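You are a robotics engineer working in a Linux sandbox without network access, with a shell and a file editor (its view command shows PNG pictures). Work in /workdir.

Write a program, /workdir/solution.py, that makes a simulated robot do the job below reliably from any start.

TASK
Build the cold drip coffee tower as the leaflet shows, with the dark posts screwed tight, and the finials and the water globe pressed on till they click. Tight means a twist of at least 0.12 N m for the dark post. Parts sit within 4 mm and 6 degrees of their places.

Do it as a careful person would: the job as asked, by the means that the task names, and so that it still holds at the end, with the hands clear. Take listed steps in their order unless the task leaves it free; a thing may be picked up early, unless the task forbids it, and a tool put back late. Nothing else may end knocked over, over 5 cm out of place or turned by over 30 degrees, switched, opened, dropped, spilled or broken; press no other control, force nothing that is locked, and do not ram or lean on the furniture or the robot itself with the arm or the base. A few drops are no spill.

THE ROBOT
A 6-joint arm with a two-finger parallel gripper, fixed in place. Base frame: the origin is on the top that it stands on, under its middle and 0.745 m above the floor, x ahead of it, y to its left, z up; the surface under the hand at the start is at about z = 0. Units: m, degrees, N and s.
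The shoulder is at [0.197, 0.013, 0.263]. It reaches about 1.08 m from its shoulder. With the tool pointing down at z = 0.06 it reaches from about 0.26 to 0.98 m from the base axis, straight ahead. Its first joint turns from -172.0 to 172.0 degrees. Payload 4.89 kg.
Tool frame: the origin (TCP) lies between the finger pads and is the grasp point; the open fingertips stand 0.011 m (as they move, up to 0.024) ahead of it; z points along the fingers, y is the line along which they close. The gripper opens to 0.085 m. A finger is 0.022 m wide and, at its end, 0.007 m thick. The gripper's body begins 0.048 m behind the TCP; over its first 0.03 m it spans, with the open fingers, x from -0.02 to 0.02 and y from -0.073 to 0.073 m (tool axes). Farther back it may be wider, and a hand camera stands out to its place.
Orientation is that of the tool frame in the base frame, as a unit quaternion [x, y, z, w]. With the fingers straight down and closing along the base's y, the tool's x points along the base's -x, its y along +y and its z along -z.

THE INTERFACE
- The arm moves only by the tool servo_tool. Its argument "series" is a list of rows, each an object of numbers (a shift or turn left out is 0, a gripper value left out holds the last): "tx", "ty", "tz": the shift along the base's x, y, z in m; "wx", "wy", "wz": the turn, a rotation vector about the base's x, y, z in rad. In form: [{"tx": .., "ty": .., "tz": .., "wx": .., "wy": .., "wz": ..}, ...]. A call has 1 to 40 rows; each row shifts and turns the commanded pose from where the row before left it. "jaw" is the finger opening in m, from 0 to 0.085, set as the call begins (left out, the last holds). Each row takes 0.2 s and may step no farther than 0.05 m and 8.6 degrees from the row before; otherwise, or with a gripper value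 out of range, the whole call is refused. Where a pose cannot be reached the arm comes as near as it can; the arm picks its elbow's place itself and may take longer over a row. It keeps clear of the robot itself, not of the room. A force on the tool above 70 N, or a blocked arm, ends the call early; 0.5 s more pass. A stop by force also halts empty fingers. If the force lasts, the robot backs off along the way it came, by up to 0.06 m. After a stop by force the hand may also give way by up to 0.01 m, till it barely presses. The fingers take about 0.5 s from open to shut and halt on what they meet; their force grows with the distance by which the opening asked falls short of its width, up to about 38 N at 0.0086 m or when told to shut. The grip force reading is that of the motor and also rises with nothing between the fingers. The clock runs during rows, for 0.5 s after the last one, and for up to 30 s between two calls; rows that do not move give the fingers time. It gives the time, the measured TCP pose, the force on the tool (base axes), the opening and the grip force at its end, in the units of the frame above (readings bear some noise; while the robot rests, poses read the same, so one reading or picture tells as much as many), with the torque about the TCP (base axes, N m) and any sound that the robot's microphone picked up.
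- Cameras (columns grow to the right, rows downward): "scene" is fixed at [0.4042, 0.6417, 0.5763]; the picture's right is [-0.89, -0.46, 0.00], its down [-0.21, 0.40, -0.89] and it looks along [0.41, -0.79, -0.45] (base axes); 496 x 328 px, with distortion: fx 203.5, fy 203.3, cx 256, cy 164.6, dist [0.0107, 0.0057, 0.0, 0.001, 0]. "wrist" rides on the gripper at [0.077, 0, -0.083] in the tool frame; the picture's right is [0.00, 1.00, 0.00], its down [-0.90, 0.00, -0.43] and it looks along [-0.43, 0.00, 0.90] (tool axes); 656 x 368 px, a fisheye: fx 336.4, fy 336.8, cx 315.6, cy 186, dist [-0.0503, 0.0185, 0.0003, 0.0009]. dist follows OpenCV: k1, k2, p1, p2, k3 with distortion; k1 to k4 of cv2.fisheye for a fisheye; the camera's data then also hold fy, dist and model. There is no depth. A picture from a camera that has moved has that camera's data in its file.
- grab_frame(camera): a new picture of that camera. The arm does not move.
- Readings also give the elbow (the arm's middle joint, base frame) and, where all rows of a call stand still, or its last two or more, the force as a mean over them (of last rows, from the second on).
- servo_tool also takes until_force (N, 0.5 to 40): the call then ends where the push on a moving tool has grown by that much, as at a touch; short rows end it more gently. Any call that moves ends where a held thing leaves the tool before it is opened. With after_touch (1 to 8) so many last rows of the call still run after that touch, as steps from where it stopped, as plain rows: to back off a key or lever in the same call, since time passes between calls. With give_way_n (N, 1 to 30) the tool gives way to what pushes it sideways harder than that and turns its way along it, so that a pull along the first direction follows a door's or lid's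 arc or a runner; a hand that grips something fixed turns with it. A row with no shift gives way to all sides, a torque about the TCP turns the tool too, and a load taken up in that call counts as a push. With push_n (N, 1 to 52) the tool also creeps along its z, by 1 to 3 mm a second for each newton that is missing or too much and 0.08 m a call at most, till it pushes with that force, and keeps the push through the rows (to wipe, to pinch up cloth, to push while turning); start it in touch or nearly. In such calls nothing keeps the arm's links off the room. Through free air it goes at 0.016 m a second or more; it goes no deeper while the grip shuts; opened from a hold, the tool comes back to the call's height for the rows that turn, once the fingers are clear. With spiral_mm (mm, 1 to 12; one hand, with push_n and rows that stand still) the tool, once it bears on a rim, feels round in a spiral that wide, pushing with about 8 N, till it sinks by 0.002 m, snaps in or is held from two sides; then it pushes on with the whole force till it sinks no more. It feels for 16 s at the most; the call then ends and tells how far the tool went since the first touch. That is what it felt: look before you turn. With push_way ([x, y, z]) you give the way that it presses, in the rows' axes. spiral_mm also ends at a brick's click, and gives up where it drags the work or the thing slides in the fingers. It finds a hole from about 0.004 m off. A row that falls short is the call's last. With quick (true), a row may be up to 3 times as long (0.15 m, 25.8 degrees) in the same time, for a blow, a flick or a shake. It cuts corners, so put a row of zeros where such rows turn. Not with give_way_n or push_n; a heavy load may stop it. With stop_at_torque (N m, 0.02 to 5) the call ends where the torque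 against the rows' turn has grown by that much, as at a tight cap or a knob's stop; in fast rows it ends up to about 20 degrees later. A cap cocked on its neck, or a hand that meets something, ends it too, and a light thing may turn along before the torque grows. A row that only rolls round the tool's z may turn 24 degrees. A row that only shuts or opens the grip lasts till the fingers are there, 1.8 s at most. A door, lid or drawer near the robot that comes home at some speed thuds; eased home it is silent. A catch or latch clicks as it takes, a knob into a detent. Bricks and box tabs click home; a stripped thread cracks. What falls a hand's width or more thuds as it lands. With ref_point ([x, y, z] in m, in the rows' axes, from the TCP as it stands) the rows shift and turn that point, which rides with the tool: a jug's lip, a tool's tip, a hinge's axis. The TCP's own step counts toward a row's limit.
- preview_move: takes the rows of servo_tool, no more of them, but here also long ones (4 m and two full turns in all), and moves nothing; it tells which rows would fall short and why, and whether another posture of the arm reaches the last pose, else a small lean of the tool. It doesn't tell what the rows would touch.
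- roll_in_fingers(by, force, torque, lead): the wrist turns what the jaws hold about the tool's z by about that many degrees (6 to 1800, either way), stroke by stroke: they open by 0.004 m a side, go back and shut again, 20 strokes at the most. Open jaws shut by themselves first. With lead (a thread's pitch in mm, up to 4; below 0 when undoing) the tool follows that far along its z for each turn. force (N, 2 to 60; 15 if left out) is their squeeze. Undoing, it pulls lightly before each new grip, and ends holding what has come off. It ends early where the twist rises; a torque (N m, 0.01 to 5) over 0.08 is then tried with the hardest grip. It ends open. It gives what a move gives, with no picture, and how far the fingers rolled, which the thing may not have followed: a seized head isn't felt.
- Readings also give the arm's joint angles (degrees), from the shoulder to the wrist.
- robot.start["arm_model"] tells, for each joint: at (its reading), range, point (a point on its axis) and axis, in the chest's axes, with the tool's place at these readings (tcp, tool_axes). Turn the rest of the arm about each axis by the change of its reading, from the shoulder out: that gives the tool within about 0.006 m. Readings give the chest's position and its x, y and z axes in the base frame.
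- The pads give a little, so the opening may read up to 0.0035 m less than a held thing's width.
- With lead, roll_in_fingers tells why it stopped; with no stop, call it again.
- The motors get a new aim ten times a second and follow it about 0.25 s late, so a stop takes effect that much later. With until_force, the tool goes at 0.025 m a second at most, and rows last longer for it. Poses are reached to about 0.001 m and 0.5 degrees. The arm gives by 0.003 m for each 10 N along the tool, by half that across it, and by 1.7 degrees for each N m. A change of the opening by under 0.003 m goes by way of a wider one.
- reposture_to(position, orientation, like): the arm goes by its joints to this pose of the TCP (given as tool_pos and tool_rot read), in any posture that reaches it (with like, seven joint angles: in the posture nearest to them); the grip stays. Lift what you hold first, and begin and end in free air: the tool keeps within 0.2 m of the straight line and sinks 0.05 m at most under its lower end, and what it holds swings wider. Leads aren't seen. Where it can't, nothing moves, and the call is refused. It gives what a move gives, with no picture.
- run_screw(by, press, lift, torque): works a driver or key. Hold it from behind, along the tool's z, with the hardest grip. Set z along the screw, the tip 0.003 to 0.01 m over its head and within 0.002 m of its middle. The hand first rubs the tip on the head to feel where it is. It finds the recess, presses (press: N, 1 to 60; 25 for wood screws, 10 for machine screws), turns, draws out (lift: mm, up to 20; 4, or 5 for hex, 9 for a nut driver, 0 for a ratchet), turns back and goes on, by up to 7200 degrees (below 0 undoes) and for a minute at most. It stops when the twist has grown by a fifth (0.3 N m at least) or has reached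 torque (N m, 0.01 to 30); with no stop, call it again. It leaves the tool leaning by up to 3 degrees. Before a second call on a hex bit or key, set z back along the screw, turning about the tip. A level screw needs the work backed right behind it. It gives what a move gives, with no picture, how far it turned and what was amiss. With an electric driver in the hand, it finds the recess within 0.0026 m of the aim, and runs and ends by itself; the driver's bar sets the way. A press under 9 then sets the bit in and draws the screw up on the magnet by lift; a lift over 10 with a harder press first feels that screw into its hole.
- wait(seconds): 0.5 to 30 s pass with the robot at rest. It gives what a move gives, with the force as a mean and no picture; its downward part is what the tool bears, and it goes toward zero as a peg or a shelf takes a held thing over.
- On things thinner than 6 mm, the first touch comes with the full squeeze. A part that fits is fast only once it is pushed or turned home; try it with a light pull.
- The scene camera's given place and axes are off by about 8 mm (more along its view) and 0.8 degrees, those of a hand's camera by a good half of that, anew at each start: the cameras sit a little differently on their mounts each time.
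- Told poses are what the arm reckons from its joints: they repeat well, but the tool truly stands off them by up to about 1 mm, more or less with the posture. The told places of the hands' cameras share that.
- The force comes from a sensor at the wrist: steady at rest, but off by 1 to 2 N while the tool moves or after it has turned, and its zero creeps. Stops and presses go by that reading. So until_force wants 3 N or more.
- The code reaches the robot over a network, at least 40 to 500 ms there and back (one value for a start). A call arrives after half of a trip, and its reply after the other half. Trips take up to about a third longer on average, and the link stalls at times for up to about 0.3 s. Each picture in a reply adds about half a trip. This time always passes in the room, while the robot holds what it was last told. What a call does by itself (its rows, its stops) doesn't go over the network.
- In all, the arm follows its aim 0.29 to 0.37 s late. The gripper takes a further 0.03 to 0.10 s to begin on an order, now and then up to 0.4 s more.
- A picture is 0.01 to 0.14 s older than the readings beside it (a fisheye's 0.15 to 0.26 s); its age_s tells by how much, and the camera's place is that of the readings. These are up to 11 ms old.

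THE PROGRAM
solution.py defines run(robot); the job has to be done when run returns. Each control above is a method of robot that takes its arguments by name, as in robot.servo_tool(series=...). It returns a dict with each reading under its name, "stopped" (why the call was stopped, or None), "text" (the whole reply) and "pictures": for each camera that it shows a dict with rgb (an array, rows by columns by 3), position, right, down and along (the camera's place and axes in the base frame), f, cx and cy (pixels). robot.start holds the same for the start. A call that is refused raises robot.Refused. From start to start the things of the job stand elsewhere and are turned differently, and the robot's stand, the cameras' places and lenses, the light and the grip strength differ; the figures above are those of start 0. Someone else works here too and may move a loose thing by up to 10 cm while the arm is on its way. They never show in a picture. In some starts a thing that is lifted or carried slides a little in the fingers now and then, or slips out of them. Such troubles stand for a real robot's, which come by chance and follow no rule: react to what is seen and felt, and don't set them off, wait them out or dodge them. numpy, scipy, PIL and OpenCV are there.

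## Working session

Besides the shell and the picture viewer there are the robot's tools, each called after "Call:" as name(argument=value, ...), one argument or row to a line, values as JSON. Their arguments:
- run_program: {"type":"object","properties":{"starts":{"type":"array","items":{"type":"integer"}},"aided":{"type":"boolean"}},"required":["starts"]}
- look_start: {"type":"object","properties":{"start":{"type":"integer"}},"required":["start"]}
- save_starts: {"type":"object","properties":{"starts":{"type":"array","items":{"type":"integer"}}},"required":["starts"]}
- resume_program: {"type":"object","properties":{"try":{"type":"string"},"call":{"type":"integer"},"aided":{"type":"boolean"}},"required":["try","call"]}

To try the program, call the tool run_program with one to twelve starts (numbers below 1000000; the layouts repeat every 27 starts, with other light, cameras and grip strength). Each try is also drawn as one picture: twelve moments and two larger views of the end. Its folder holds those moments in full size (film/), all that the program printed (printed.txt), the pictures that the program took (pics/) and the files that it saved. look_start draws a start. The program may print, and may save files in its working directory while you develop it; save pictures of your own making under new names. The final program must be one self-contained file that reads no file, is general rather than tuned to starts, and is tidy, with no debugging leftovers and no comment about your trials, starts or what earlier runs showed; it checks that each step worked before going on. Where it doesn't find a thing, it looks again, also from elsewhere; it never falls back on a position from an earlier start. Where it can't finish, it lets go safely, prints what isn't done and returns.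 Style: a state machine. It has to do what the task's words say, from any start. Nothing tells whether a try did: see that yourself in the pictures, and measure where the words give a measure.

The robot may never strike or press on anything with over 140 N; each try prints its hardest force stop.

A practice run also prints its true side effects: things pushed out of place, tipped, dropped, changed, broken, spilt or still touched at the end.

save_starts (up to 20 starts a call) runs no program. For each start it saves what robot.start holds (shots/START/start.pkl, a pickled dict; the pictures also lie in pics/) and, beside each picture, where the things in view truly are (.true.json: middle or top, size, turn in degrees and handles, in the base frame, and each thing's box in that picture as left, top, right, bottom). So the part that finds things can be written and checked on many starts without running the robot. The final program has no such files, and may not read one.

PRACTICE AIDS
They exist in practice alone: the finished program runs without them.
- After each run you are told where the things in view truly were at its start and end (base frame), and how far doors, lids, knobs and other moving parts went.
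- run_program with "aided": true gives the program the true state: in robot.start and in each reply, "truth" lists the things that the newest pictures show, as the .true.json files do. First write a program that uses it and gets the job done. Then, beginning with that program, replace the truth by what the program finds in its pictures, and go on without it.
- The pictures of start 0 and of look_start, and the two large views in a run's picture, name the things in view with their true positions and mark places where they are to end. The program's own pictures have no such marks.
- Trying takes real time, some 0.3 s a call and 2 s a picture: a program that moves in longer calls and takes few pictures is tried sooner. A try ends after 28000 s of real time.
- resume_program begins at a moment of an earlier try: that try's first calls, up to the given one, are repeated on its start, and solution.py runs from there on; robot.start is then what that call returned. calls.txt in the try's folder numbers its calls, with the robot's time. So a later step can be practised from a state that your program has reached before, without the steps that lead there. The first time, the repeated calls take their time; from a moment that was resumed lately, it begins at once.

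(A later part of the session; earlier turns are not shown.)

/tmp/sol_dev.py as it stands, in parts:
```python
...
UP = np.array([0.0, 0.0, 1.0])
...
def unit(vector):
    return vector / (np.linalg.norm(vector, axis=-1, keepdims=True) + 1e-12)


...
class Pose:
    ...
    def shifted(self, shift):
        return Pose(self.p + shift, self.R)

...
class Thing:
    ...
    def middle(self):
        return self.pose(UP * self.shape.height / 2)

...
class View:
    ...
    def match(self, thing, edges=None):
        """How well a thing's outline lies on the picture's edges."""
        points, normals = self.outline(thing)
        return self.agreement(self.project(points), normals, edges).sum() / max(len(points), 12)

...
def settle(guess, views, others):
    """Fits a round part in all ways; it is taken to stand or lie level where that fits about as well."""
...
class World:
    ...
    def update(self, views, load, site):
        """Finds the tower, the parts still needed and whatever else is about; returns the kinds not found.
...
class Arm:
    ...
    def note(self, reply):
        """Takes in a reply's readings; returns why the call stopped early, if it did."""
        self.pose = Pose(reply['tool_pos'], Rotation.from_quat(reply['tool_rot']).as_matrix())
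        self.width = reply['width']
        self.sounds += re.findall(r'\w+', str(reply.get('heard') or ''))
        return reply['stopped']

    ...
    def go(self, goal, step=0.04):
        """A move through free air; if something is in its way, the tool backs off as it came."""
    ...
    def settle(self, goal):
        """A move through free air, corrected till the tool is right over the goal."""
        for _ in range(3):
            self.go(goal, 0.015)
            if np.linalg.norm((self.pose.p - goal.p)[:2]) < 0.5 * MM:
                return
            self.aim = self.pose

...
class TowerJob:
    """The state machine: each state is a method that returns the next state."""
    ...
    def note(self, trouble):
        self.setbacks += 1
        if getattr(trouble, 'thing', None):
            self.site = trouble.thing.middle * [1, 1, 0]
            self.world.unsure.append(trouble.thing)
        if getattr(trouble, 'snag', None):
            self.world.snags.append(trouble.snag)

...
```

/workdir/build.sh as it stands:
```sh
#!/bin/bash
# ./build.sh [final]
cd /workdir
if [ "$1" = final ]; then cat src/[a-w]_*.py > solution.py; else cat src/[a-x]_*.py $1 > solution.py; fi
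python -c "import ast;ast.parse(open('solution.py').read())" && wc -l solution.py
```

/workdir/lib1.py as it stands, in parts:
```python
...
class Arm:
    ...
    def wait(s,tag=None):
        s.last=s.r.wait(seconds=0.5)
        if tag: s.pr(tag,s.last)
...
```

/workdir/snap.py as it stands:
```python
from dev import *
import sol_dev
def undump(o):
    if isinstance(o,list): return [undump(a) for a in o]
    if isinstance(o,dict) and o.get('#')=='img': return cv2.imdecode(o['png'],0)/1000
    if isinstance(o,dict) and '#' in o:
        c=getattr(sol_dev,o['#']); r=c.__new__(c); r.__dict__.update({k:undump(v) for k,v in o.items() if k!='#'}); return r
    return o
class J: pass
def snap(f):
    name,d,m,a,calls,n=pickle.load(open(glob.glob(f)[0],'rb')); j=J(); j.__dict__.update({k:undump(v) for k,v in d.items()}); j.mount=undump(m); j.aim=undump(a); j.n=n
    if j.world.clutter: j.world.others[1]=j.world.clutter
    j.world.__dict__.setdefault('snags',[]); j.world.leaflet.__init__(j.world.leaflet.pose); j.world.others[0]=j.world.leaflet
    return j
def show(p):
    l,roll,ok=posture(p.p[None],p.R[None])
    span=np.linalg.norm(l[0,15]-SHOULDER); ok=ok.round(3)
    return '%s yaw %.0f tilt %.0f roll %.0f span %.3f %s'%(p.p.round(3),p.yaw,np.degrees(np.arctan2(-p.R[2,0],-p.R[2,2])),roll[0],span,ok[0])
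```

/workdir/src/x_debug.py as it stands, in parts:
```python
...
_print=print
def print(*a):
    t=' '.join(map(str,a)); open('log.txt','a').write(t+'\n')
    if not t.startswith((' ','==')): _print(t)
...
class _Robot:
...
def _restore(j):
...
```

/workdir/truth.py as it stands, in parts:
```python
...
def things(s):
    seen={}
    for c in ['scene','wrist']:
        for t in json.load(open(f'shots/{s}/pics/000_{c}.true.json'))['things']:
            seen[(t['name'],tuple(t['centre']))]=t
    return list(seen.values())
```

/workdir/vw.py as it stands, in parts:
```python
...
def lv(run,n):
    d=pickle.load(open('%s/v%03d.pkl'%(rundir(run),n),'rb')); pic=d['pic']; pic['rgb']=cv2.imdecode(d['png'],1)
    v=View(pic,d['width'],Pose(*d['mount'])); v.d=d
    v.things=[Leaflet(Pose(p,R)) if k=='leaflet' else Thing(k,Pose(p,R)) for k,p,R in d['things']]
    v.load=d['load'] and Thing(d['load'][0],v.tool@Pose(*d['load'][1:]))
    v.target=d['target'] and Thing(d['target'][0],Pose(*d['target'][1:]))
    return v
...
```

```bash
cd /workdir; cat t19.py; cat > t36.py <<'E'
import glob,re,collections
st=collections.defaultdict(list)
for f in sorted(glob.glob('runs/02[0-9]_start*/log.txt')):
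    kind=None; seq=[]; aim=False
    for l in open(f):
        m=re.match(r'== step (\d+) ([a-z ]+) \[',l)
        if m:
            if seq: st[kind].append((f.split('/')[1],seq))
            kind=m[2]; seq=[]; aim=False
        if l.startswith('   AIM'): aim=True
        m=re.match(r'    feel (\d+) from \[.*\] to \[(\S+) (\S+) (\S+)\]',l)
        if m and aim: seq.append(round(float(m[4])-(5 if m[1]=='5' else 12),1))
    if seq: st[kind].append((f.split('/')[1],seq))
for k,v in st.items():
    print(k,len(v)); print('   last:',sorted(s[-1] for _,s in v))
    for r,s in v:
        if len(s)>2: print('      ',r,s)
E
python t36.py
```

```text
import glob,re,collections,numpy as np,sys
S=collections.defaultdict(list);P=collections.defaultdict(list);E=collections.defaultdict(list)
for f in glob.glob('runs/%s*/log.txt'%sys.argv[1]):
    k=None;last=None;n=0
    for l in open(f):
        m=re.match(r'== step (\d+) ([a-z ]+) \[',l)
        if m or l.startswith('real time'):
            if last is not None: S[k].append(last); P[k].append(n)
            k=m and m[2];last=None;n=0
        m=re.match(r'    feel (5|10|18) from \[.*\] to \[(\S+) (\S+) (\S+)\]',l)
        if m: last=float(m[4])-(5 if m[1]=='5' else 12); n+=m[1]=='5'
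for k in S: print(k,'short',np.round(np.percentile(S[k],[0,10,50,90,100]),1),'pecks',dict(collections.Counter(P[k])))
dark post 108
   last: [-3.6, -0.2, -0.1, 0.1, 0.1, 0.2, 0.2, 0.2, 0.2, 0.2, 0.3, 0.3, 0.3, 0.3, 0.3, 0.4, 0.4, 0.4, 0.4, 0.4, 0.4, 0.4, 0.5, 0.5, 0.5, 0.5, 0.5, 0.5, 0.5, 0.5, 0.5, 0.5, 0.5, 0.5, 0.5, 0.5, 0.6, 0.6, 0.6, 0.6, 0.6, 0.6, 0.6, 0.6, 0.6, 0.6, 0.6, 0.6, 0.6, 0.6, 0.7, 0.7, 0.7, 0.7, 0.7, 0.7, 0.7, 0.7, 0.7, 0.7, 0.7, 0.7, 0.7, 0.7, 0.7, 0.7, 0.7, 0.7, 0.7, 0.7, 0.7, 0.7, 0.7, 0.7, 0.7, 0.7, 0.8, 0.8, 0.8, 0.8, 0.8, 0.8, 0.8, 0.8, 0.8, 0.8, 0.8, 0.8, 0.9, 0.9, 0.9, 0.9, 0.9, 0.9, 0.9, 0.9, 0.9, 1.0, 1.0, 1.0, 1.0, 1.0, 1.0, 1.1, 1.1, 1.2, 2.8, 2.9]
       021_start12 [6.1, 6.2, 0.5]
       021_start4 [5.4, 5.6, 0.4]
       021_start7 [5.4, 5.4, 6.2, 0.4]
       021_start7 [7.2, 7.3, 5.5, 0.5]
       021_start7 [6.1, 5.7, 0.5]
       021_start9 [5.3, 7.0, 0.1]
       021_start9 [5.2, 6.6, -0.2]
       021_start9 [5.6, 5.5, 5.4, 0.5]
       024_start12 [5.7, 6.7, 0.9]
       024_start15 [7.4, 7.6, 7.5, 7.7, 7.9, 7.6, 7.7, -0.1]
       026_start23 [8.2, 8.9, 3.1, 3.1, 8.8, 9.5, 9.9, 9.9, 9.4, 9.9, 9.3, 8.8, 3.5, 3.5, 10.4, 10.3, 10.3, 10.4, 10.2, 3.4, 3.5, 9.6, 3.5, 3.5, 3.5, 3.5, 3.4, 3.4, 3.5, 3.5, 3.3, 3.3, 8.9, 10.0, 9.3, 9.9, 9.9, 10.2, -3.6]
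       026_start23 [3.2, 3.2, 8.0, 3.2, 3.2, 2.9, 2.8]
       026_start26 [6.6, 6.1, 1.1]
       026_start5 [7.0, 7.6, 7.6, 0.9]
carafe 35
   last: [0.2, 0.2, 0.2, 0.3, 0.3, 0.3, 0.3, 0.3, 0.4, 0.4, 0.4, 0.4, 0.5, 0.5, 0.5, 0.5, 0.6, 0.6, 0.6, 0.6, 0.6, 0.6, 0.7, 0.7, 0.7, 0.7, 0.8, 0.8, 0.8, 0.8, 0.9, 0.9, 0.9, 0.9, 1.1]
ring plate 35
   last: [-1.0, -0.6, -0.5, -0.5, -0.4, -0.4, -0.3, -0.3, -0.2, -0.1, 0.2, 0.2, 0.3, 0.4, 0.4, 0.4, 0.5, 0.5, 0.5, 0.6, 0.6, 0.6, 0.6, 0.7, 0.7, 0.7, 0.7, 0.7, 0.8, 0.9, 1.0, 1.0, 1.1, 1.2, 1.3]
       024_start17 [22.9, 23.5, 24.1, 23.9, 24.0, 23.8, 24.6, 24.4, 0.8]
       024_start4 [26.8, 26.7, 27.0, 26.7, 27.2, 26.7, 26.8, 1.3]
       026_start5 [23.6, 24.1, 24.2, 0.7]
glass 33
   last: [-0.5, -0.3, -0.3, -0.3, -0.2, -0.2, -0.2, -0.2, -0.2, -0.1, 0.0, 0.2, 0.4, 0.5, 0.5, 0.6, 0.6, 0.6, 0.6, 0.7, 0.7, 0.8, 0.8, 0.8, 0.8, 0.8, 0.9, 0.9, 1.0, 1.0, 1.0, 1.1, 1.1]
filter 33
   last: [-1.4, -0.9, -0.6, -0.5, -0.5, -0.5, -0.5, -0.5, -0.5, -0.4, -0.4, -0.3, 0.0, 0.3, 0.3, 0.4, 0.4, 0.5, 0.5, 0.5, 0.6, 0.7, 0.7, 0.7, 0.7, 0.7, 0.7, 0.7, 0.8, 0.8, 0.8, 0.9, 0.9]
dish 33
   last: [-1.1, -1.0, -1.0, -1.0, -1.0, -1.0, -0.9, -0.9, -0.8, -0.7, -0.6, -0.5, 0.0, 0.1, 0.4, 0.4, 0.4, 0.5, 0.5, 0.5, 0.5, 0.5, 0.6, 0.6, 0.7, 0.8, 0.8, 0.9, 1.0, 1.0, 1.0, 1.0, 1.2]
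pale post 97
   last: [-5.1, -2.3, -0.9, -0.9, -0.8, -0.8, -0.7, -0.6, -0.5, -0.5, -0.5, -0.5, -0.5, -0.5, -0.5, -0.5, -0.4, -0.4, -0.4, -0.3, -0.3, -0.3, -0.3, -0.3, -0.3, -0.2, -0.2, -0.1, -0.1, -0.1, -0.1, -0.1, 0.0, 0.0, 0.1, 0.1, 0.2, 0.2, 0.2, 0.3, 0.3, 0.3, 0.4, 0.4, 0.4, 0.4, 0.5, 0.5, 0.5, 0.5, 0.6, 0.6, 0.6, 0.6, 0.6, 0.6, 0.6, 0.6, 0.6, 0.6, 0.6, 0.6, 0.6, 0.6, 0.7, 0.7, 0.7, 0.7, 0.7, 0.7, 0.7, 0.7, 0.7, 0.7, 0.7, 0.8, 0.8, 0.8, 0.8, 0.8, 0.8, 0.8, 0.8, 0.8, 0.9, 0.9, 0.9, 0.9, 0.9, 0.9, 1.0, 1.0, 1.0, 1.0, 1.2, 1.3, 2.7]
       021_start2 [16.1, 13.1, 0.2]
       021_start4 [15.1, 15.1, 15.1, -0.8]
       022_start15 [16.2, 16.4, 16.2, 16.4, 0.4]
       024_start20 [16.4, 16.4, 16.4, 16.5, 16.1, 16.5, 16.5, 20.3, 20.4, 20.2, 20.3, 20.2, 19.9, 20.1, 19.9, 19.9, 19.9, 21.9, 21.2, 20.7, 20.6, 20.4, 20.4, 20.2, 20.2, 20.3, 19.9, 19.7, 19.7, 19.7, -2.3]
       024_start20 [-5.6, -5.6, -5.1]
       026_start26 [17.2, 17.0, 17.0, 1.0]
valve plate 31
   last: [-6.9, -0.5, -0.4, -0.3, -0.3, -0.3, -0.3, -0.3, -0.1, -0.1, 0.0, 0.2, 0.5, 0.5, 0.6, 0.6, 0.6, 0.7, 0.7, 0.7, 0.7, 0.8, 0.8, 0.8, 0.9, 1.0, 1.0, 1.0, 1.2, 1.2, 1.3]
       021_start10 [18.5, 18.7, 18.6, 18.6, 18.6, 18.6, 18.6, 19.3, 19.4, 19.6, 19.4, 19.6, 19.3, 19.3, 19.3, 19.4, 19.4, 19.5, 19.4, 19.3, 19.4, 19.2, 19.5, 19.4, 19.5, 19.5, 19.2, 19.4, 19.4, 19.4, -6.9]
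finial 92
   last: [-12.1, -11.5, -11.4, -7.4, -7.3, -3.1, -3.0, -2.6, -2.6, -2.6, -2.6, -2.4, -2.4, -2.4, -2.3, -2.2, -2.1, -2.0, -1.9, -1.9, -1.8, -1.7, -1.7, -1.7, -1.6, -1.6, -1.6, -1.5, -1.5, -1.4, -1.4, -1.3, -1.2, -1.2, -1.1, -1.1, -1.1, -1.0, -1.0, -1.0, -1.0, -1.0, -0.9, -0.9, -0.8, -0.8, -0.7, -0.7, -0.7, -0.7, -0.6, -0.5, -0.5, -0.4, -0.4, -0.4, -0.4, -0.4, -0.4, -0.3, -0.3, -0.2, -0.2, -0.2, -0.1, -0.1, -0.1, -0.1, -0.1, -0.1, 0.0, 0.1, 0.1, 0.1, 0.2, 0.2, 0.2, 0.2, 0.2, 0.2, 0.3, 0.3, 0.3, 0.3, 0.3, 0.4, 0.4, 0.5, 0.6, 0.9, 1.0, 14.8]
       021_start4 [4.4, -5.0, -6.1, -5.6, -12.1]
       021_start4 [9.0, 9.1, 9.2, 8.8, 8.7, 8.8, 8.8, 9.0, 8.9, 9.0, 8.8, 8.8, 8.8, 8.9, 8.7, 8.9, 8.9, 8.9, 8.8, 9.0, 8.9, 8.9, 8.6, 8.7, 8.5, 8.4, 8.8, 8.8, 8.9, 8.8, -7.3]
       021_start4 [9.3, 9.5, 9.4, 9.2, 9.1, 9.1, 9.4, 9.2, 9.5, 9.4, 9.1, 9.6, 9.4, 9.1, 9.3, 9.3, 9.7, 9.5, 9.3, 9.4, 9.2, 9.1, 9.3, 9.2, 9.2, 8.9, 9.1, 9.6, 9.6, 9.5, -11.5]
       021_start4 [9.2, 9.4, 9.6, 9.3, 9.1, 9.4, 9.3, 9.3, 9.6, 9.6, 9.6, 9.6, 9.4, 9.4, 9.2, 9.5, 9.4, 9.4, 9.5, 9.4, 9.6, 9.5, 9.5, 9.2, 9.2, 9.4, 9.2, 9.6, 9.5, 9.5, -11.4]
       021_start4 [9.3, 9.2, 9.2, 9.0, 8.7, 8.5, 8.8, 8.6, 9.2, 8.5, 8.8, 8.2, 8.1, 7.9, 7.9, 8.0, 8.2, 8.0, 8.2, 7.9, 8.0, 7.8, 8.1, 7.8, 7.9, 8.0, 7.9, 7.8, 8.1, 8.4, -7.4]
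valve 22
   last: [-1.7, -1.5, -1.3, -1.3, -1.2, -1.1, -1.1, -1.1, -1.1, -0.9, 0.4, 0.5, 0.5, 0.7, 0.8, 0.8, 0.8, 0.9, 0.9, 0.9, 1.2, 1.6]
globe 22
   last: [-1.7, -1.6, -1.5, -1.5, -1.5, -1.4, -0.9, -0.8, -0.4, -0.3, 0.3, 0.6, 0.7, 0.8, 1.0, 1.0, 1.0, 1.0, 1.0, 1.2, 1.3, 1.3]
lid 22
   last: [-1.4, -1.3, -1.1, -1.1, -0.9, -0.6, -0.5, -0.3, -0.2, -0.2, 0.0, 0.4, 0.7, 0.7, 0.8, 0.8, 0.9, 0.9, 1.0, 1.0, 1.1, 1.1]
```

```bash
cd /workdir; cat > t37.py <<'E'
from snap import *
from vw import lv
import resource,tracemalloc
j=snap('runs/026_start23/s0383*')
V=[lv('026_start23',n) for n in range(37,54)]
print('views',resource.getrusage(0).ru_maxrss/1e3)
t=time.process_time()
m=j.world.update(V,None,j.site); print(m,time.process_time()-t,resource.getrusage(0).ru_maxrss/1e3)
print([(t.kind,t.middle.round(3),round(t.pose.lean),round(t.score,2)) for t in j.world.loose if t.score!=1])
E
python t37.py; dmesg 2>/dev/null | tail -5
```

```text
views 319.156
[] 2.7597065539999996 558.164
[]
```

```bash
cd /workdir; cat truth.py; python - <<'E'
from truth import *
for s in range(27):
    T=things(s)
    it=T.values() if isinstance(T,dict) else T
    o=[]
    for t in it:
        if t['name'] in('tower base','dark post','post rack'): o.append((t['name'],t['size'],t['foot_top_z']))
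    print(s,sorted(set(map(str,o))))
E
```

```text
import json, numpy as np, pickle
def things(s):
    seen={}
    for c in ['scene','wrist']:
        for t in json.load(open(f'shots/{s}/pics/000_{c}.true.json'))['things']:
            seen[(t['name'],tuple(t['centre']))]=t
    return list(seen.values())
0 ["('dark post', [0.023, 0.023, 0.118], [0.02, 0.138])", "('tower base', [0.176, 0.176, 0.035], [0.0, 0.035])"]
1 ["('dark post', [0.023, 0.023, 0.118], [0.02, 0.138])", "('tower base', [0.176, 0.176, 0.035], [0.0, 0.035])"]
2 ["('dark post', [0.023, 0.023, 0.118], [0.02, 0.138])", "('tower base', [0.176, 0.176, 0.035], [0.0, 0.035])"]
3 ["('dark post', [0.023, 0.023, 0.118], [0.02, 0.138])", "('tower base', [0.176, 0.176, 0.035], [0.0, 0.035])"]
4 ["('dark post', [0.023, 0.023, 0.118], [0.02, 0.138])", "('tower base', [0.176, 0.176, 0.035], [0.0, 0.035])"]
5 ["('dark post', [0.023, 0.023, 0.118], [0.02, 0.138])", "('tower base', [0.176, 0.176, 0.035], [0.0, 0.035])"]
6 ["('dark post', [0.023, 0.023, 0.118], [0.02, 0.138])", "('tower base', [0.176, 0.176, 0.035], [0.0, 0.035])"]
7 ["('dark post', [0.023, 0.023, 0.118], [0.02, 0.138])", "('tower base', [0.176, 0.176, 0.035], [0.0, 0.035])"]
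8 ["('dark post', [0.023, 0.023, 0.118], [0.02, 0.138])", "('tower base', [0.176, 0.176, 0.035], [0.0, 0.035])"]
9 ["('dark post', [0.023, 0.023, 0.118], [0.02, 0.138])", "('tower base', [0.176, 0.176, 0.035], [0.0, 0.035])"]
10 ["('dark post', [0.023, 0.023, 0.118], [0.02, 0.138])", "('tower base', [0.176, 0.176, 0.035], [0.0, 0.035])"]
11 ["('dark post', [0.023, 0.023, 0.118], [0.02, 0.138])", "('tower base', [0.176, 0.176, 0.035], [0.0, 0.035])"]
12 ["('dark post', [0.023, 0.023, 0.118], [0.02, 0.138])", "('tower base', [0.176, 0.176, 0.035], [0.0, 0.035])"]
13 ["('dark post', [0.023, 0.023, 0.118], [0.02, 0.138])", "('tower base', [0.176, 0.176, 0.035], [0.0, 0.035])"]
14 ["('dark post', [0.023, 0.023, 0.118], [0.02, 0.138])", "('tower base', [0.176, 0.176, 0.035], [0.0, 0.035])"]
15 ["('dark post', [0.023, 0.023, 0.118], [0.02, 0.138])", "('tower base', [0.176, 0.176, 0.035], [0.0, 0.035])"]
16 ["('dark post', [0.023, 0.023, 0.118], [0.02, 0.138])", "('tower base', [0.176, 0.176, 0.035], [0.0, 0.035])"]
17 ["('dark post', [0.023, 0.023, 0.118], [0.02, 0.138])", "('tower base', [0.176, 0.176, 0.035], [0.0, 0.035])"]
18 ["('dark post', [0.023, 0.023, 0.118], [0.02, 0.138])", "('tower base', [0.176, 0.176, 0.035], [0.0, 0.035])"]
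19 ["('dark post', [0.023, 0.023, 0.118], [0.02, 0.138])", "('tower base', [0.176, 0.176, 0.035], [0.0, 0.035])"]
20 ["('dark post', [0.023, 0.023, 0.118], [0.02, 0.138])", "('tower base', [0.176, 0.176, 0.035], [0.0, 0.035])"]
21 ["('dark post', [0.023, 0.023, 0.118], [0.02, 0.138])", "('tower base', [0.176, 0.176, 0.035], [0.0, 0.035])"]
22 ["('dark post', [0.023, 0.023, 0.118], [0.02, 0.138])", "('tower base', [0.176, 0.176, 0.035], [0.0, 0.035])"]
23 ["('dark post', [0.023, 0.023, 0.118], [0.02, 0.138])", "('tower base', [0.176, 0.176, 0.035], [0.0, 0.035])"]
24 ["('dark post', [0.023, 0.023, 0.118], [0.02, 0.138])", "('tower base', [0.176, 0.176, 0.035], [0.0, 0.035])"]
25 ["('dark post', [0.023, 0.023, 0.118], [0.02, 0.138])", "('tower base', [0.176, 0.176, 0.035], [0.0, 0.035])"]
26 ["('dark post', [0.023, 0.023, 0.118], [0.02, 0.138])", "('tower base', [0.176, 0.176, 0.035], [0.0, 0.035])"]
```

```bash
cd /workdir; sed -n 80,125p runs/026_start23/log.txt | cut -c1-200; python vw.py 026_start23 22 23 24 33 z=2 box=150,60,500,368 c=2
```

```text
    fit v26 dark post x1 dof2 score 0.79 n211 d[1.0 -0.1 0.0] r[0.0 0.0 0.0] 
== step 0 dark post [0.496 -0.156 -0.000] tilt -0 skew 0   call 260 t 391.6
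    fit v27 dark post x1 dof2 score 0.78 n209 d[0.2 -0.2 0.0] r[0.0 0.0 0.0] 
    fit v27 dark post x1 dof2 score 0.78 n209 d[0.2 -0.2 0.0] r[0.0 0.0 0.0] 
    feel 6 from [-0.1 -0.0 64.0] to [0.6 -0.0 0.1] F [-0.5, -0.2, -0.2] w 0.0439
    fit v28 dark post x1 dof3 score 0.84 n142 d[0.6 -0.3 0.0] r[0.0 0.4 0.0] 
    gripped 0.0223 26.6 load [0.9 -0.1 85.4]
   AIM call 272 t 411.9
    held v29 match 0.80 -> 0.80 [0.0 -0.0 0.0] lean 0.0 err[-128.4 288.3 34.5] size[0.023 0.023 0.118]
    fit v29 base x2 dof3 score 0.88 n350 d[-2.3 0.2 0.0] r[0.0 0.0 0.8] err[-0.8 -0.3 -4.5]
    fit v29 studs x1 dof3 score 0.64 n36 d[0.0 0.1 0.0] r[0.0 0.0 0.1] 
    feel 5 from [-0.0 -0.1 15.5] to [-0.4 0.4 8.2] F [-2.0, 2.4, 1.0] w 0.0223
    feel 10 from [-0.4 0.4 15.2] to [-0.4 0.4 15.2] F [-2.7, 2.5, 0.5] w 0.0223
    feel 5 from [0.1 -0.3 14.8] to [0.1 -0.7 13.0] F [-0.2, 0.2, -0.6] w 0.0223
    feel 5 from [-0.3 0.2 15.4] to [-0.2 0.5 8.2] F [0.3, 0.3, 0.4] w 0.0223
    feel 10 from [-0.2 0.5 15.2] to [-0.0 0.4 15.2] F [-0.6, 0.2, -0.1] w 0.022
    feel 5 from [0.4 -0.1 14.6] to [0.3 1.0 7.9] F [0.2, 4.0, 1.0] w 0.0223
    feel 10 from [0.3 1.0 14.9] to [0.2 0.9 14.8] F [0.7, 5.0, 1.0] w 0.0223
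   ! roll_in_fingers None None 1050.0 [-2.0, 3.0, 1.0] 0.034
   ! roll_in_fingers None the twist at the wrist rose to the torque asked for 383.0 [0.0, 0.1, 0.2] 0.0331
    fit v30 base x3 dof3 score 0.77 n621 d[-1.5 0.6 0.0] r[0.0 0.0 0.6] err[-0.9 -0.1 -4.5]
    fit v30 dark post x1 dof3 score 0.49 n187 d[-0.1 0.0 -0.0] r[0.0 0.0 0.0] 
== step 1 dark post [0.749 -0.360 0.020] tilt -0 skew 0   call 301 t 554.0
    fit v31 dark post x1 dof2 score 0.80 n209 d[-0.2 -0.3 0.0] r[0.0 0.0 0.0] err[-1.4 0.0 0.0]
    fit v31 dark post x1 dof2 score 0.80 n209 d[-0.2 -0.3 0.0] r[0.0 0.0 0.0] err[-1.4 0.0 0.0]
    feel 6 from [-0.3 -0.0 64.5] to [-0.2 -0.0 1.1] F [-0.1, 0.4, -0.1] w 0.0445
    fit v32 dark post x1 dof3 score 0.89 n142 d[0.4 -0.2 0.0] r[0.0 0.4 0.0] err[-1.1 -0.2 0.0]
    gripped 0.022 26.4 load [0.2 -0.2 85.9]
   AIM call 313 t 576.5
    held v33 match 0.65 -> 0.65 [0.0 0.0 0.0] lean 0.0 err[-0.9 0.2 -0.3] size[0.023 0.023 0.118]
    fit v33 base x3 dof3 score 0.91 n653 d[-0.1 0.7 0.0] r[0.0 0.0 -0.3] err[-0.6 0.6 -4.5]
    fit v33 studs x1 dof3 score 0.64 n19 d[-0.0 -0.1 0.0] r[0.0 0.0 0.1] 
    feel 5 from [0.4 -0.1 15.3] to [-0.0 0.1 7.9] F [-0.1, 0.3, 0.4] w 0.022
    feel 10 from [-0.0 0.1 14.9] to [-0.0 0.1 14.9] F [-0.6, 0.0, 0.0] w 0.022
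   ! roll_in_fingers None None 1050.0 [-1.7, 2.8, 0.3] 0.034
   ! roll_in_fingers None the twist at the wrist rose to the torque asked for 383.0 [-0.2, 0.2, -0.4] 0.0337
    fit v34 base x4 dof3 score 0.80 n872 d[-0.4 -0.2 0.0] r[0.0 0.0 -0.2] err[-1.0 0.7 -4.5]
    fit v34 dark post x1 dof3 score 0.54 n208 d[0.0 -0.2 0.2] r[0.0 0.0 0.0] err[-1.0 0.8 0.2]
== step 2 dark post [0.791 -0.402 0.020] tilt -0 skew 0   call 326 t 696.7
    fit v35 dark post x1 dof2 score 0.84 n210 d[0.0 0.4 0.0] r[0.0 0.0 0.0] err[-0.5 0.7 0.0]
    fit v35 dark post x1 dof2 score 0.84 n210 d[0.0 0.4 0.0] r[0.0 0.0 0.0] err[-0.5 0.7 0.0]
    feel 6 from [-0.2 -0.2 64.6] to [0.7 0.2 0.8] F [-0.1, 0.1, -0.2] w 0.0436
    fit v36 dark post x1 dof3 score 0.85 n158 d[0.2 0.2 0.0] r[-0.0 0.2 0.0] err[-0.5 0.4 0.0]
    gripped 0.0229 27.0 load [0.8 -0.3 86.2]
OWN DROP dark post
CARRY: the dark post is not in the fingers
```

```bash
cd /workdir; cat resume.sh; cat > e5.py <<'E'

def run(robot):
    j=TowerJob(_Robot(robot)); _restore(j); r=robot; A=j.arm
    def show(tag,rep): _print(tag,rep['tool_pos'],rep['force'],rep['time'],rep['stopped'])
    entry=.007; home=j.stand
    _print('home',home.p)
    # the top of the base, beside the stud
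    out=unit((home.p-j.world.base.pose.p)*[1,1,0]); side=np.cross(UP,out)
    for name,off,drop in (('stud top',side*.004,0),('base top',side*.022,0)):
        for step,force in ((.002,5),(.0005,5),(.002,10)):
            A.settle(home.shifted(off+.011*UP))
            rep=r.servo_tool(series=[{'tz':-step}]*int(min(40,.02/step)),until_force=force); show('%s step %g force %g'%(name,step,force),rep)
            if step==.002 and force==5: _print(rep['text'])
            for k in range(2): rep=r.wait(seconds=.5); show('   wait',rep)
            A.note(rep); A.aim=A.pose
            for k in range(4):
                rep=r.servo_tool(series=[{'tz':-.0008},{'tx':0},{'tx':0},{'tx':0}]); show('   down .8',rep)
                if rep['force'][2]>8: break
            A.note(rep); A.aim=A.pose
            A.go(home.shifted(off+.011*UP),.005)
E
./resume.sh runs/026_start23/s0085_INSERT.pkl e5.py
```

```text
#!/bin/bash
# ./resume.sh runs/NNN_startK/s0123_STATE.pkl [extra.py] : builds solution.py that goes on from that snapshot
cd /workdir; ./build.sh $2; python -c "
import sys,base64,zlib
print('_SNAP=%r'%base64.b64encode(zlib.compress(open('$1','rb').read())))" >> solution.py
2116 solution.py
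```

Call:
resume_program(
  try="026_start23",
  call=85,
)

```text
start 23: the program ran to its end; ended at 247 s after 58 calls; force stops 0; side effects: tw leg2 is still touched; picture: runs/027_start23/film.png
truly, at the start (base frame, m): tower base middle [0.64, -0.138, 0.018], turned 135.0 degrees; pale post middle [0.75, -0.445, 0.082], turned 135.0 degrees; pale post middle [0.707, -0.403, 0.082], turned 135.0 degrees; pale post middle [0.665, -0.36, 0.082], turned 135.0 degrees; coffee carafe middle [0.431, -0.081, 0.041], turned -53.0 degrees; wide ring plate middle [0.784, -0.234, 0.005], turned 44.0 degrees; grounds glass middle [0.493, 0.223, 0.035], turned 26.0 degrees; ceramic filter middle [0.848, -0.098, 0.025], turned -98.0 degrees; drip dish middle [0.595, -0.281, 0.009], turned 47.0 degrees; valve plate middle [0.956, -0.323, 0.005], turned -13.0 degrees; drip valve middle [0.895, -0.171, 0.026], turned 35.0 degrees; globe lid middle [0.677, 0.046, 0.016], turned 113.0 degrees; dark post middle [0.792, -0.403, 0.079], turned 135.0 degrees; brass finial middle [0.582, 0.154, 0.013], turned 1.0 degrees; dark post middle [0.75, -0.36, 0.079], turned 135.0 degrees; brass finial middle [0.435, 0.251, 0.013], turned -153.0 degrees
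truly, at the end (base frame, m): tower base middle [0.64, -0.138, 0.018], turned 135.0 degrees; pale post middle [0.75, -0.445, 0.082], turned 135.0 degrees; pale post middle [0.707, -0.403, 0.082], turned 135.0 degrees; pale post middle [0.665, -0.36, 0.082], turned 135.0 degrees; coffee carafe middle [0.431, -0.081, 0.041], turned -53.0 degrees; wide ring plate middle [0.784, -0.234, 0.005], turned 44.0 degrees; grounds glass middle [0.493, 0.223, 0.035], turned 26.0 degrees; ceramic filter middle [0.848, -0.098, 0.025], turned -98.0 degrees; drip dish middle [0.595, -0.281, 0.009], turned 47.0 degrees; valve plate middle [0.53, 0.014, 0.005], turned 130.0 degrees; drip valve middle [0.895, -0.171, 0.026], turned 35.0 degrees; globe lid middle [0.677, 0.046, 0.016], turned 113.0 degrees; dark post middle [0.792, -0.403, 0.079], turned 135.0 degrees; brass finial middle [0.582, 0.154, 0.013], turned 1.0 degrees; dark post middle [0.75, -0.36, 0.079], turned 135.0 degrees; dark post middle [0.603, -0.082, 0.092], turned 110.0 degrees
, 0.4, 5.0] 190.3 None
   down .8 [0.6181, -0.0769, 0.1241] [-1.9, 0.6, 7.5] 191.9 None
base top step 0.002 force 5 [0.6025, -0.0818, 0.1131] [0.4, -0.2, 0.5] 199.9 stopped in row 8: the force on the tool changed by as much as was asked; the commanded pose now lies on the row's line, as far along as the tool got
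time: 199.9
tool_pos: [0.6025, -0.0818, 0.1131]
tool_rot: [0.213, 0.977, -0.001, 0.001]
force: [0.4, -0.2, 0.5]
wrist_torque: [0.03, 0.04, 0.0]
width: 0.022
finger_force: 26.9
joint angles: [-22.7, 24.2, 0.0, 114.8, 139.2, 90.1, 2.0]
elbow: [0.223, -0.0611, 0.6509]
joints allow a turn about the tool's z of: [170.0, -170.0]
chest position: [-0.0, -0.0001, 0.2627]
chest axes: [[1.0, 0.0, 0.0], [0.0, 1.0, 0.0], [0.0, 0.0, 1.0]]
stopped in row 8: the force on the tool changed by as much as was asked; the commanded pose now lies on the row's line, as far along as the tool got
   wait [0.6025, -0.0817, 0.1131] [0.2, -0.2, 0.6] 201.2 None
   wait [0.6025, -0.0817, 0.1131] [0.2, -0.1, 0.5] 202.4 None
   down .8 [0.6025, -0.0817, 0.1131] [-0.5, -0.1, 2.9] 204.1 None
   down .8 [0.6026, -0.0818, 0.1131] [-0.1, 0.2, 2.9] 205.9 None
   down .8 [0.6027, -0.0818, 0.1131] [-0.7, 0.2, 4.9] 207.6 None
   down .8 [0.6026, -0.0815, 0.113] [-0.9, -0.7, 7.4] 209.3 None
base top step 0.0005 force 5 [0.6013, -0.0814, 0.113] [-0.5, -0.1, 0.6] 220.9 stopped in row 26: the force on the tool changed by as much as was asked; the commanded pose now lies on the row's line, as far along as the tool got
   wait [0.6013, -0.0814, 0.113] [-0.4, -0.2, 0.4] 222.2 None
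   wait [0.6013, -0.0814, 0.113] [-0.5, -0.1, 0.3] 223.5 None
   down .8 [0.6014, -0.0815, 0.113] [-1.0, -0.2, 3.0] 225.2 None
   down .8 [0.6014, -0.0815, 0.113] [-0.6, 0.0, 3.1] 226.9 None
   down .8 [0.6015, -0.0815, 0.113] [-1.3, 0.5, 5.7] 228.6 None
   down .8 [0.6014, -0.0813, 0.1129] [-0.9, -0.5, 7.7] 230.3 None
base top step 0.002 force 10 [0.6016, -0.0816, 0.1132] [0.0, 0.0, 1.2] 235.8 stopped in row 9: the force on the tool changed by as much as was asked; the commanded pose now lies on the row's line, as far along as the tool got
   wait [0.6015, -0.0816, 0.1132] [0.3, -0.1, 1.3] 237.1 None
   wait [0.6015, -0.0816, 0.1132] [-0.1, -0.1, 1.0] 238.4 None
   down .8 [0.6016, -0.0816, 0.1132] [-0.4, -0.1, 3.3] 240.1 None
   down .8 [0.6016, -0.0816, 0.1132] [-0.3, 0.0, 3.1] 241.8 None
   down .8 [0.6017, -0.0817, 0.1132] [-0.9, 0.2, 6.0] 243.5 None
   down .8 [0.6019, -0.0817, 0.1132] [-1.5, 0.6, 8.5] 245.2 None
```

```bash
cd /workdir; grep -v "^[a-z_ ]*:" runs/027_start23/printed.txt | cut -c1-150 | head -50; tail -5 runs/027_start23/calls.txt; cat runs/027_start23/log.txt
```

```text
home [ 0.62288665 -0.076023    0.11422214]
stud top step 0.002 force 5 [0.6191, -0.0769, 0.124] [-0.1, 0.2, 0.0] 154.5 stopped in row 3: the force on the tool changed by as much as was asked; t
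joints allow a turn about the tool's z of: [170.0, -170.0]
stopped in row 3: the force on the tool changed by as much as was asked; the commanded pose now lies on the row's line, as far along as the tool got
   wait [0.6191, -0.0769, 0.124] [-0.3, 0.3, -0.2] 155.9 None
   wait [0.6191, -0.0769, 0.124] [-0.3, 0.3, 0.0] 157.2 None
   down .8 [0.6192, -0.077, 0.124] [-1.0, 1.0, 2.6] 158.9 None
   down .8 [0.6192, -0.077, 0.124] [-0.5, 0.4, 2.3] 160.6 None
   down .8 [0.6193, -0.077, 0.124] [-1.0, 0.6, 5.1] 162.3 None
   down .8 [0.6194, -0.0771, 0.124] [-1.9, 0.5, 7.4] 164.0 None
stud top step 0.0005 force 5 [0.6193, -0.077, 0.124] [0.0, -0.6, 0.2] 169.0 stopped in row 8: the force on the tool changed by as much as was asked; t
   wait [0.6193, -0.077, 0.124] [0.3, -0.6, 0.1] 170.3 None
   wait [0.6194, -0.077, 0.124] [-0.1, -0.3, -0.1] 171.7 None
   down .8 [0.6194, -0.077, 0.124] [-0.3, -0.4, 2.3] 173.3 None
   down .8 [0.6194, -0.077, 0.124] [-0.3, -0.4, 2.3] 175.0 None
   down .8 [0.6191, -0.0774, 0.124] [0.3, 1.1, 4.4] 176.7 None
   down .8 [0.6194, -0.0773, 0.124] [-1.3, 0.5, 7.3] 178.4 None
stud top step 0.002 force 10 [0.6192, -0.0769, 0.124] [-0.1, -0.5, 0.9] 182.6 stopped in row 4: the force on the tool changed by as much as was asked;
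   wait [0.6177, -0.0768, 0.1241] [0.1, 0.0, 0.0] 183.9 None
   wait [0.6177, -0.0768, 0.1241] [-0.2, 0.1, 0.2] 185.2 None
   down .8 [0.6178, -0.0768, 0.1241] [-0.5, -0.1, 2.6] 186.9 None
   down .8 [0.6179, -0.0768, 0.1241] [-1.0, 0.1, 5.1] 188.6 None
   down .8 [0.6179, -0.0768, 0.1241] [-1.0, 0.4, 5.0] 190.3 None
   down .8 [0.6181, -0.0769, 0.1241] [-1.9, 0.6, 7.5] 191.9 None
base top step 0.002 force 5 [0.6025, -0.0818, 0.1131] [0.4, -0.2, 0.5] 199.9 stopped in row 8: the force on the tool changed by as much as was asked; 
joints allow a turn about the tool's z of: [170.0, -170.0]
stopped in row 8: the force on the tool changed by as much as was asked; the commanded pose now lies on the row's line, as far along as the tool got
   wait [0.6025, -0.0817, 0.1131] [0.2, -0.2, 0.6] 201.2 None
   wait [0.6025, -0.0817, 0.1131] [0.2, -0.1, 0.5] 202.4 None
   down .8 [0.6025, -0.0817, 0.1131] [-0.5, -0.1, 2.9] 204.1 None
   down .8 [0.6026, -0.0818, 0.1131] [-0.1, 0.2, 2.9] 205.9 None
   down .8 [0.6027, -0.0818, 0.1131] [-0.7, 0.2, 4.9] 207.6 None
   down .8 [0.6026, -0.0815, 0.113] [-0.9, -0.7, 7.4] 209.3 None
base top step 0.0005 force 5 [0.6013, -0.0814, 0.113] [-0.5, -0.1, 0.6] 220.9 stopped in row 26: the force on the tool changed by as much as was asked
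   wait [0.6013, -0.0814, 0.113] [-0.4, -0.2, 0.4] 222.2 None
   wait [0.6013, -0.0814, 0.113] [-0.5, -0.1, 0.3] 223.5 None
   down .8 [0.6014, -0.0815, 0.113] [-1.0, -0.2, 3.0] 225.2 None
   down .8 [0.6014, -0.0815, 0.113] [-0.6, 0.0, 3.1] 226.9 None
   down .8 [0.6015, -0.0815, 0.113] [-1.3, 0.5, 5.7] 228.6 None
   down .8 [0.6014, -0.0813, 0.1129] [-0.9, -0.5, 7.7] 230.3 None
base top step 0.002 force 10 [0.6016, -0.0816, 0.1132] [0.0, 0.0, 1.2] 235.8 stopped in row 9: the force on the tool changed by as much as was asked; 
   wait [0.6015, -0.0816, 0.1132] [0.3, -0.1, 1.3] 237.1 None
   wait [0.6015, -0.0816, 0.1132] [-0.1, -0.1, 1.0] 238.4 None
   down .8 [0.6016, -0.0816, 0.1132] [-0.4, -0.1, 3.3] 240.1 None
   down .8 [0.6016, -0.0816, 0.1132] [-0.3, 0.0, 3.1] 241.8 None
   down .8 [0.6017, -0.0817, 0.1132] [-0.9, 0.2, 6.0] 243.5 None
   down .8 [0.6019, -0.0817, 0.1132] [-1.5, 0.6, 8.5] 245.2 None
139 240.1 s servo_tool
140 241.8 s servo_tool
141 243.5 s servo_tool
142 245.2 s servo_tool
143 246.9 s servo_toolcat: runs/027_start23/log.txt: No such file or directory
```

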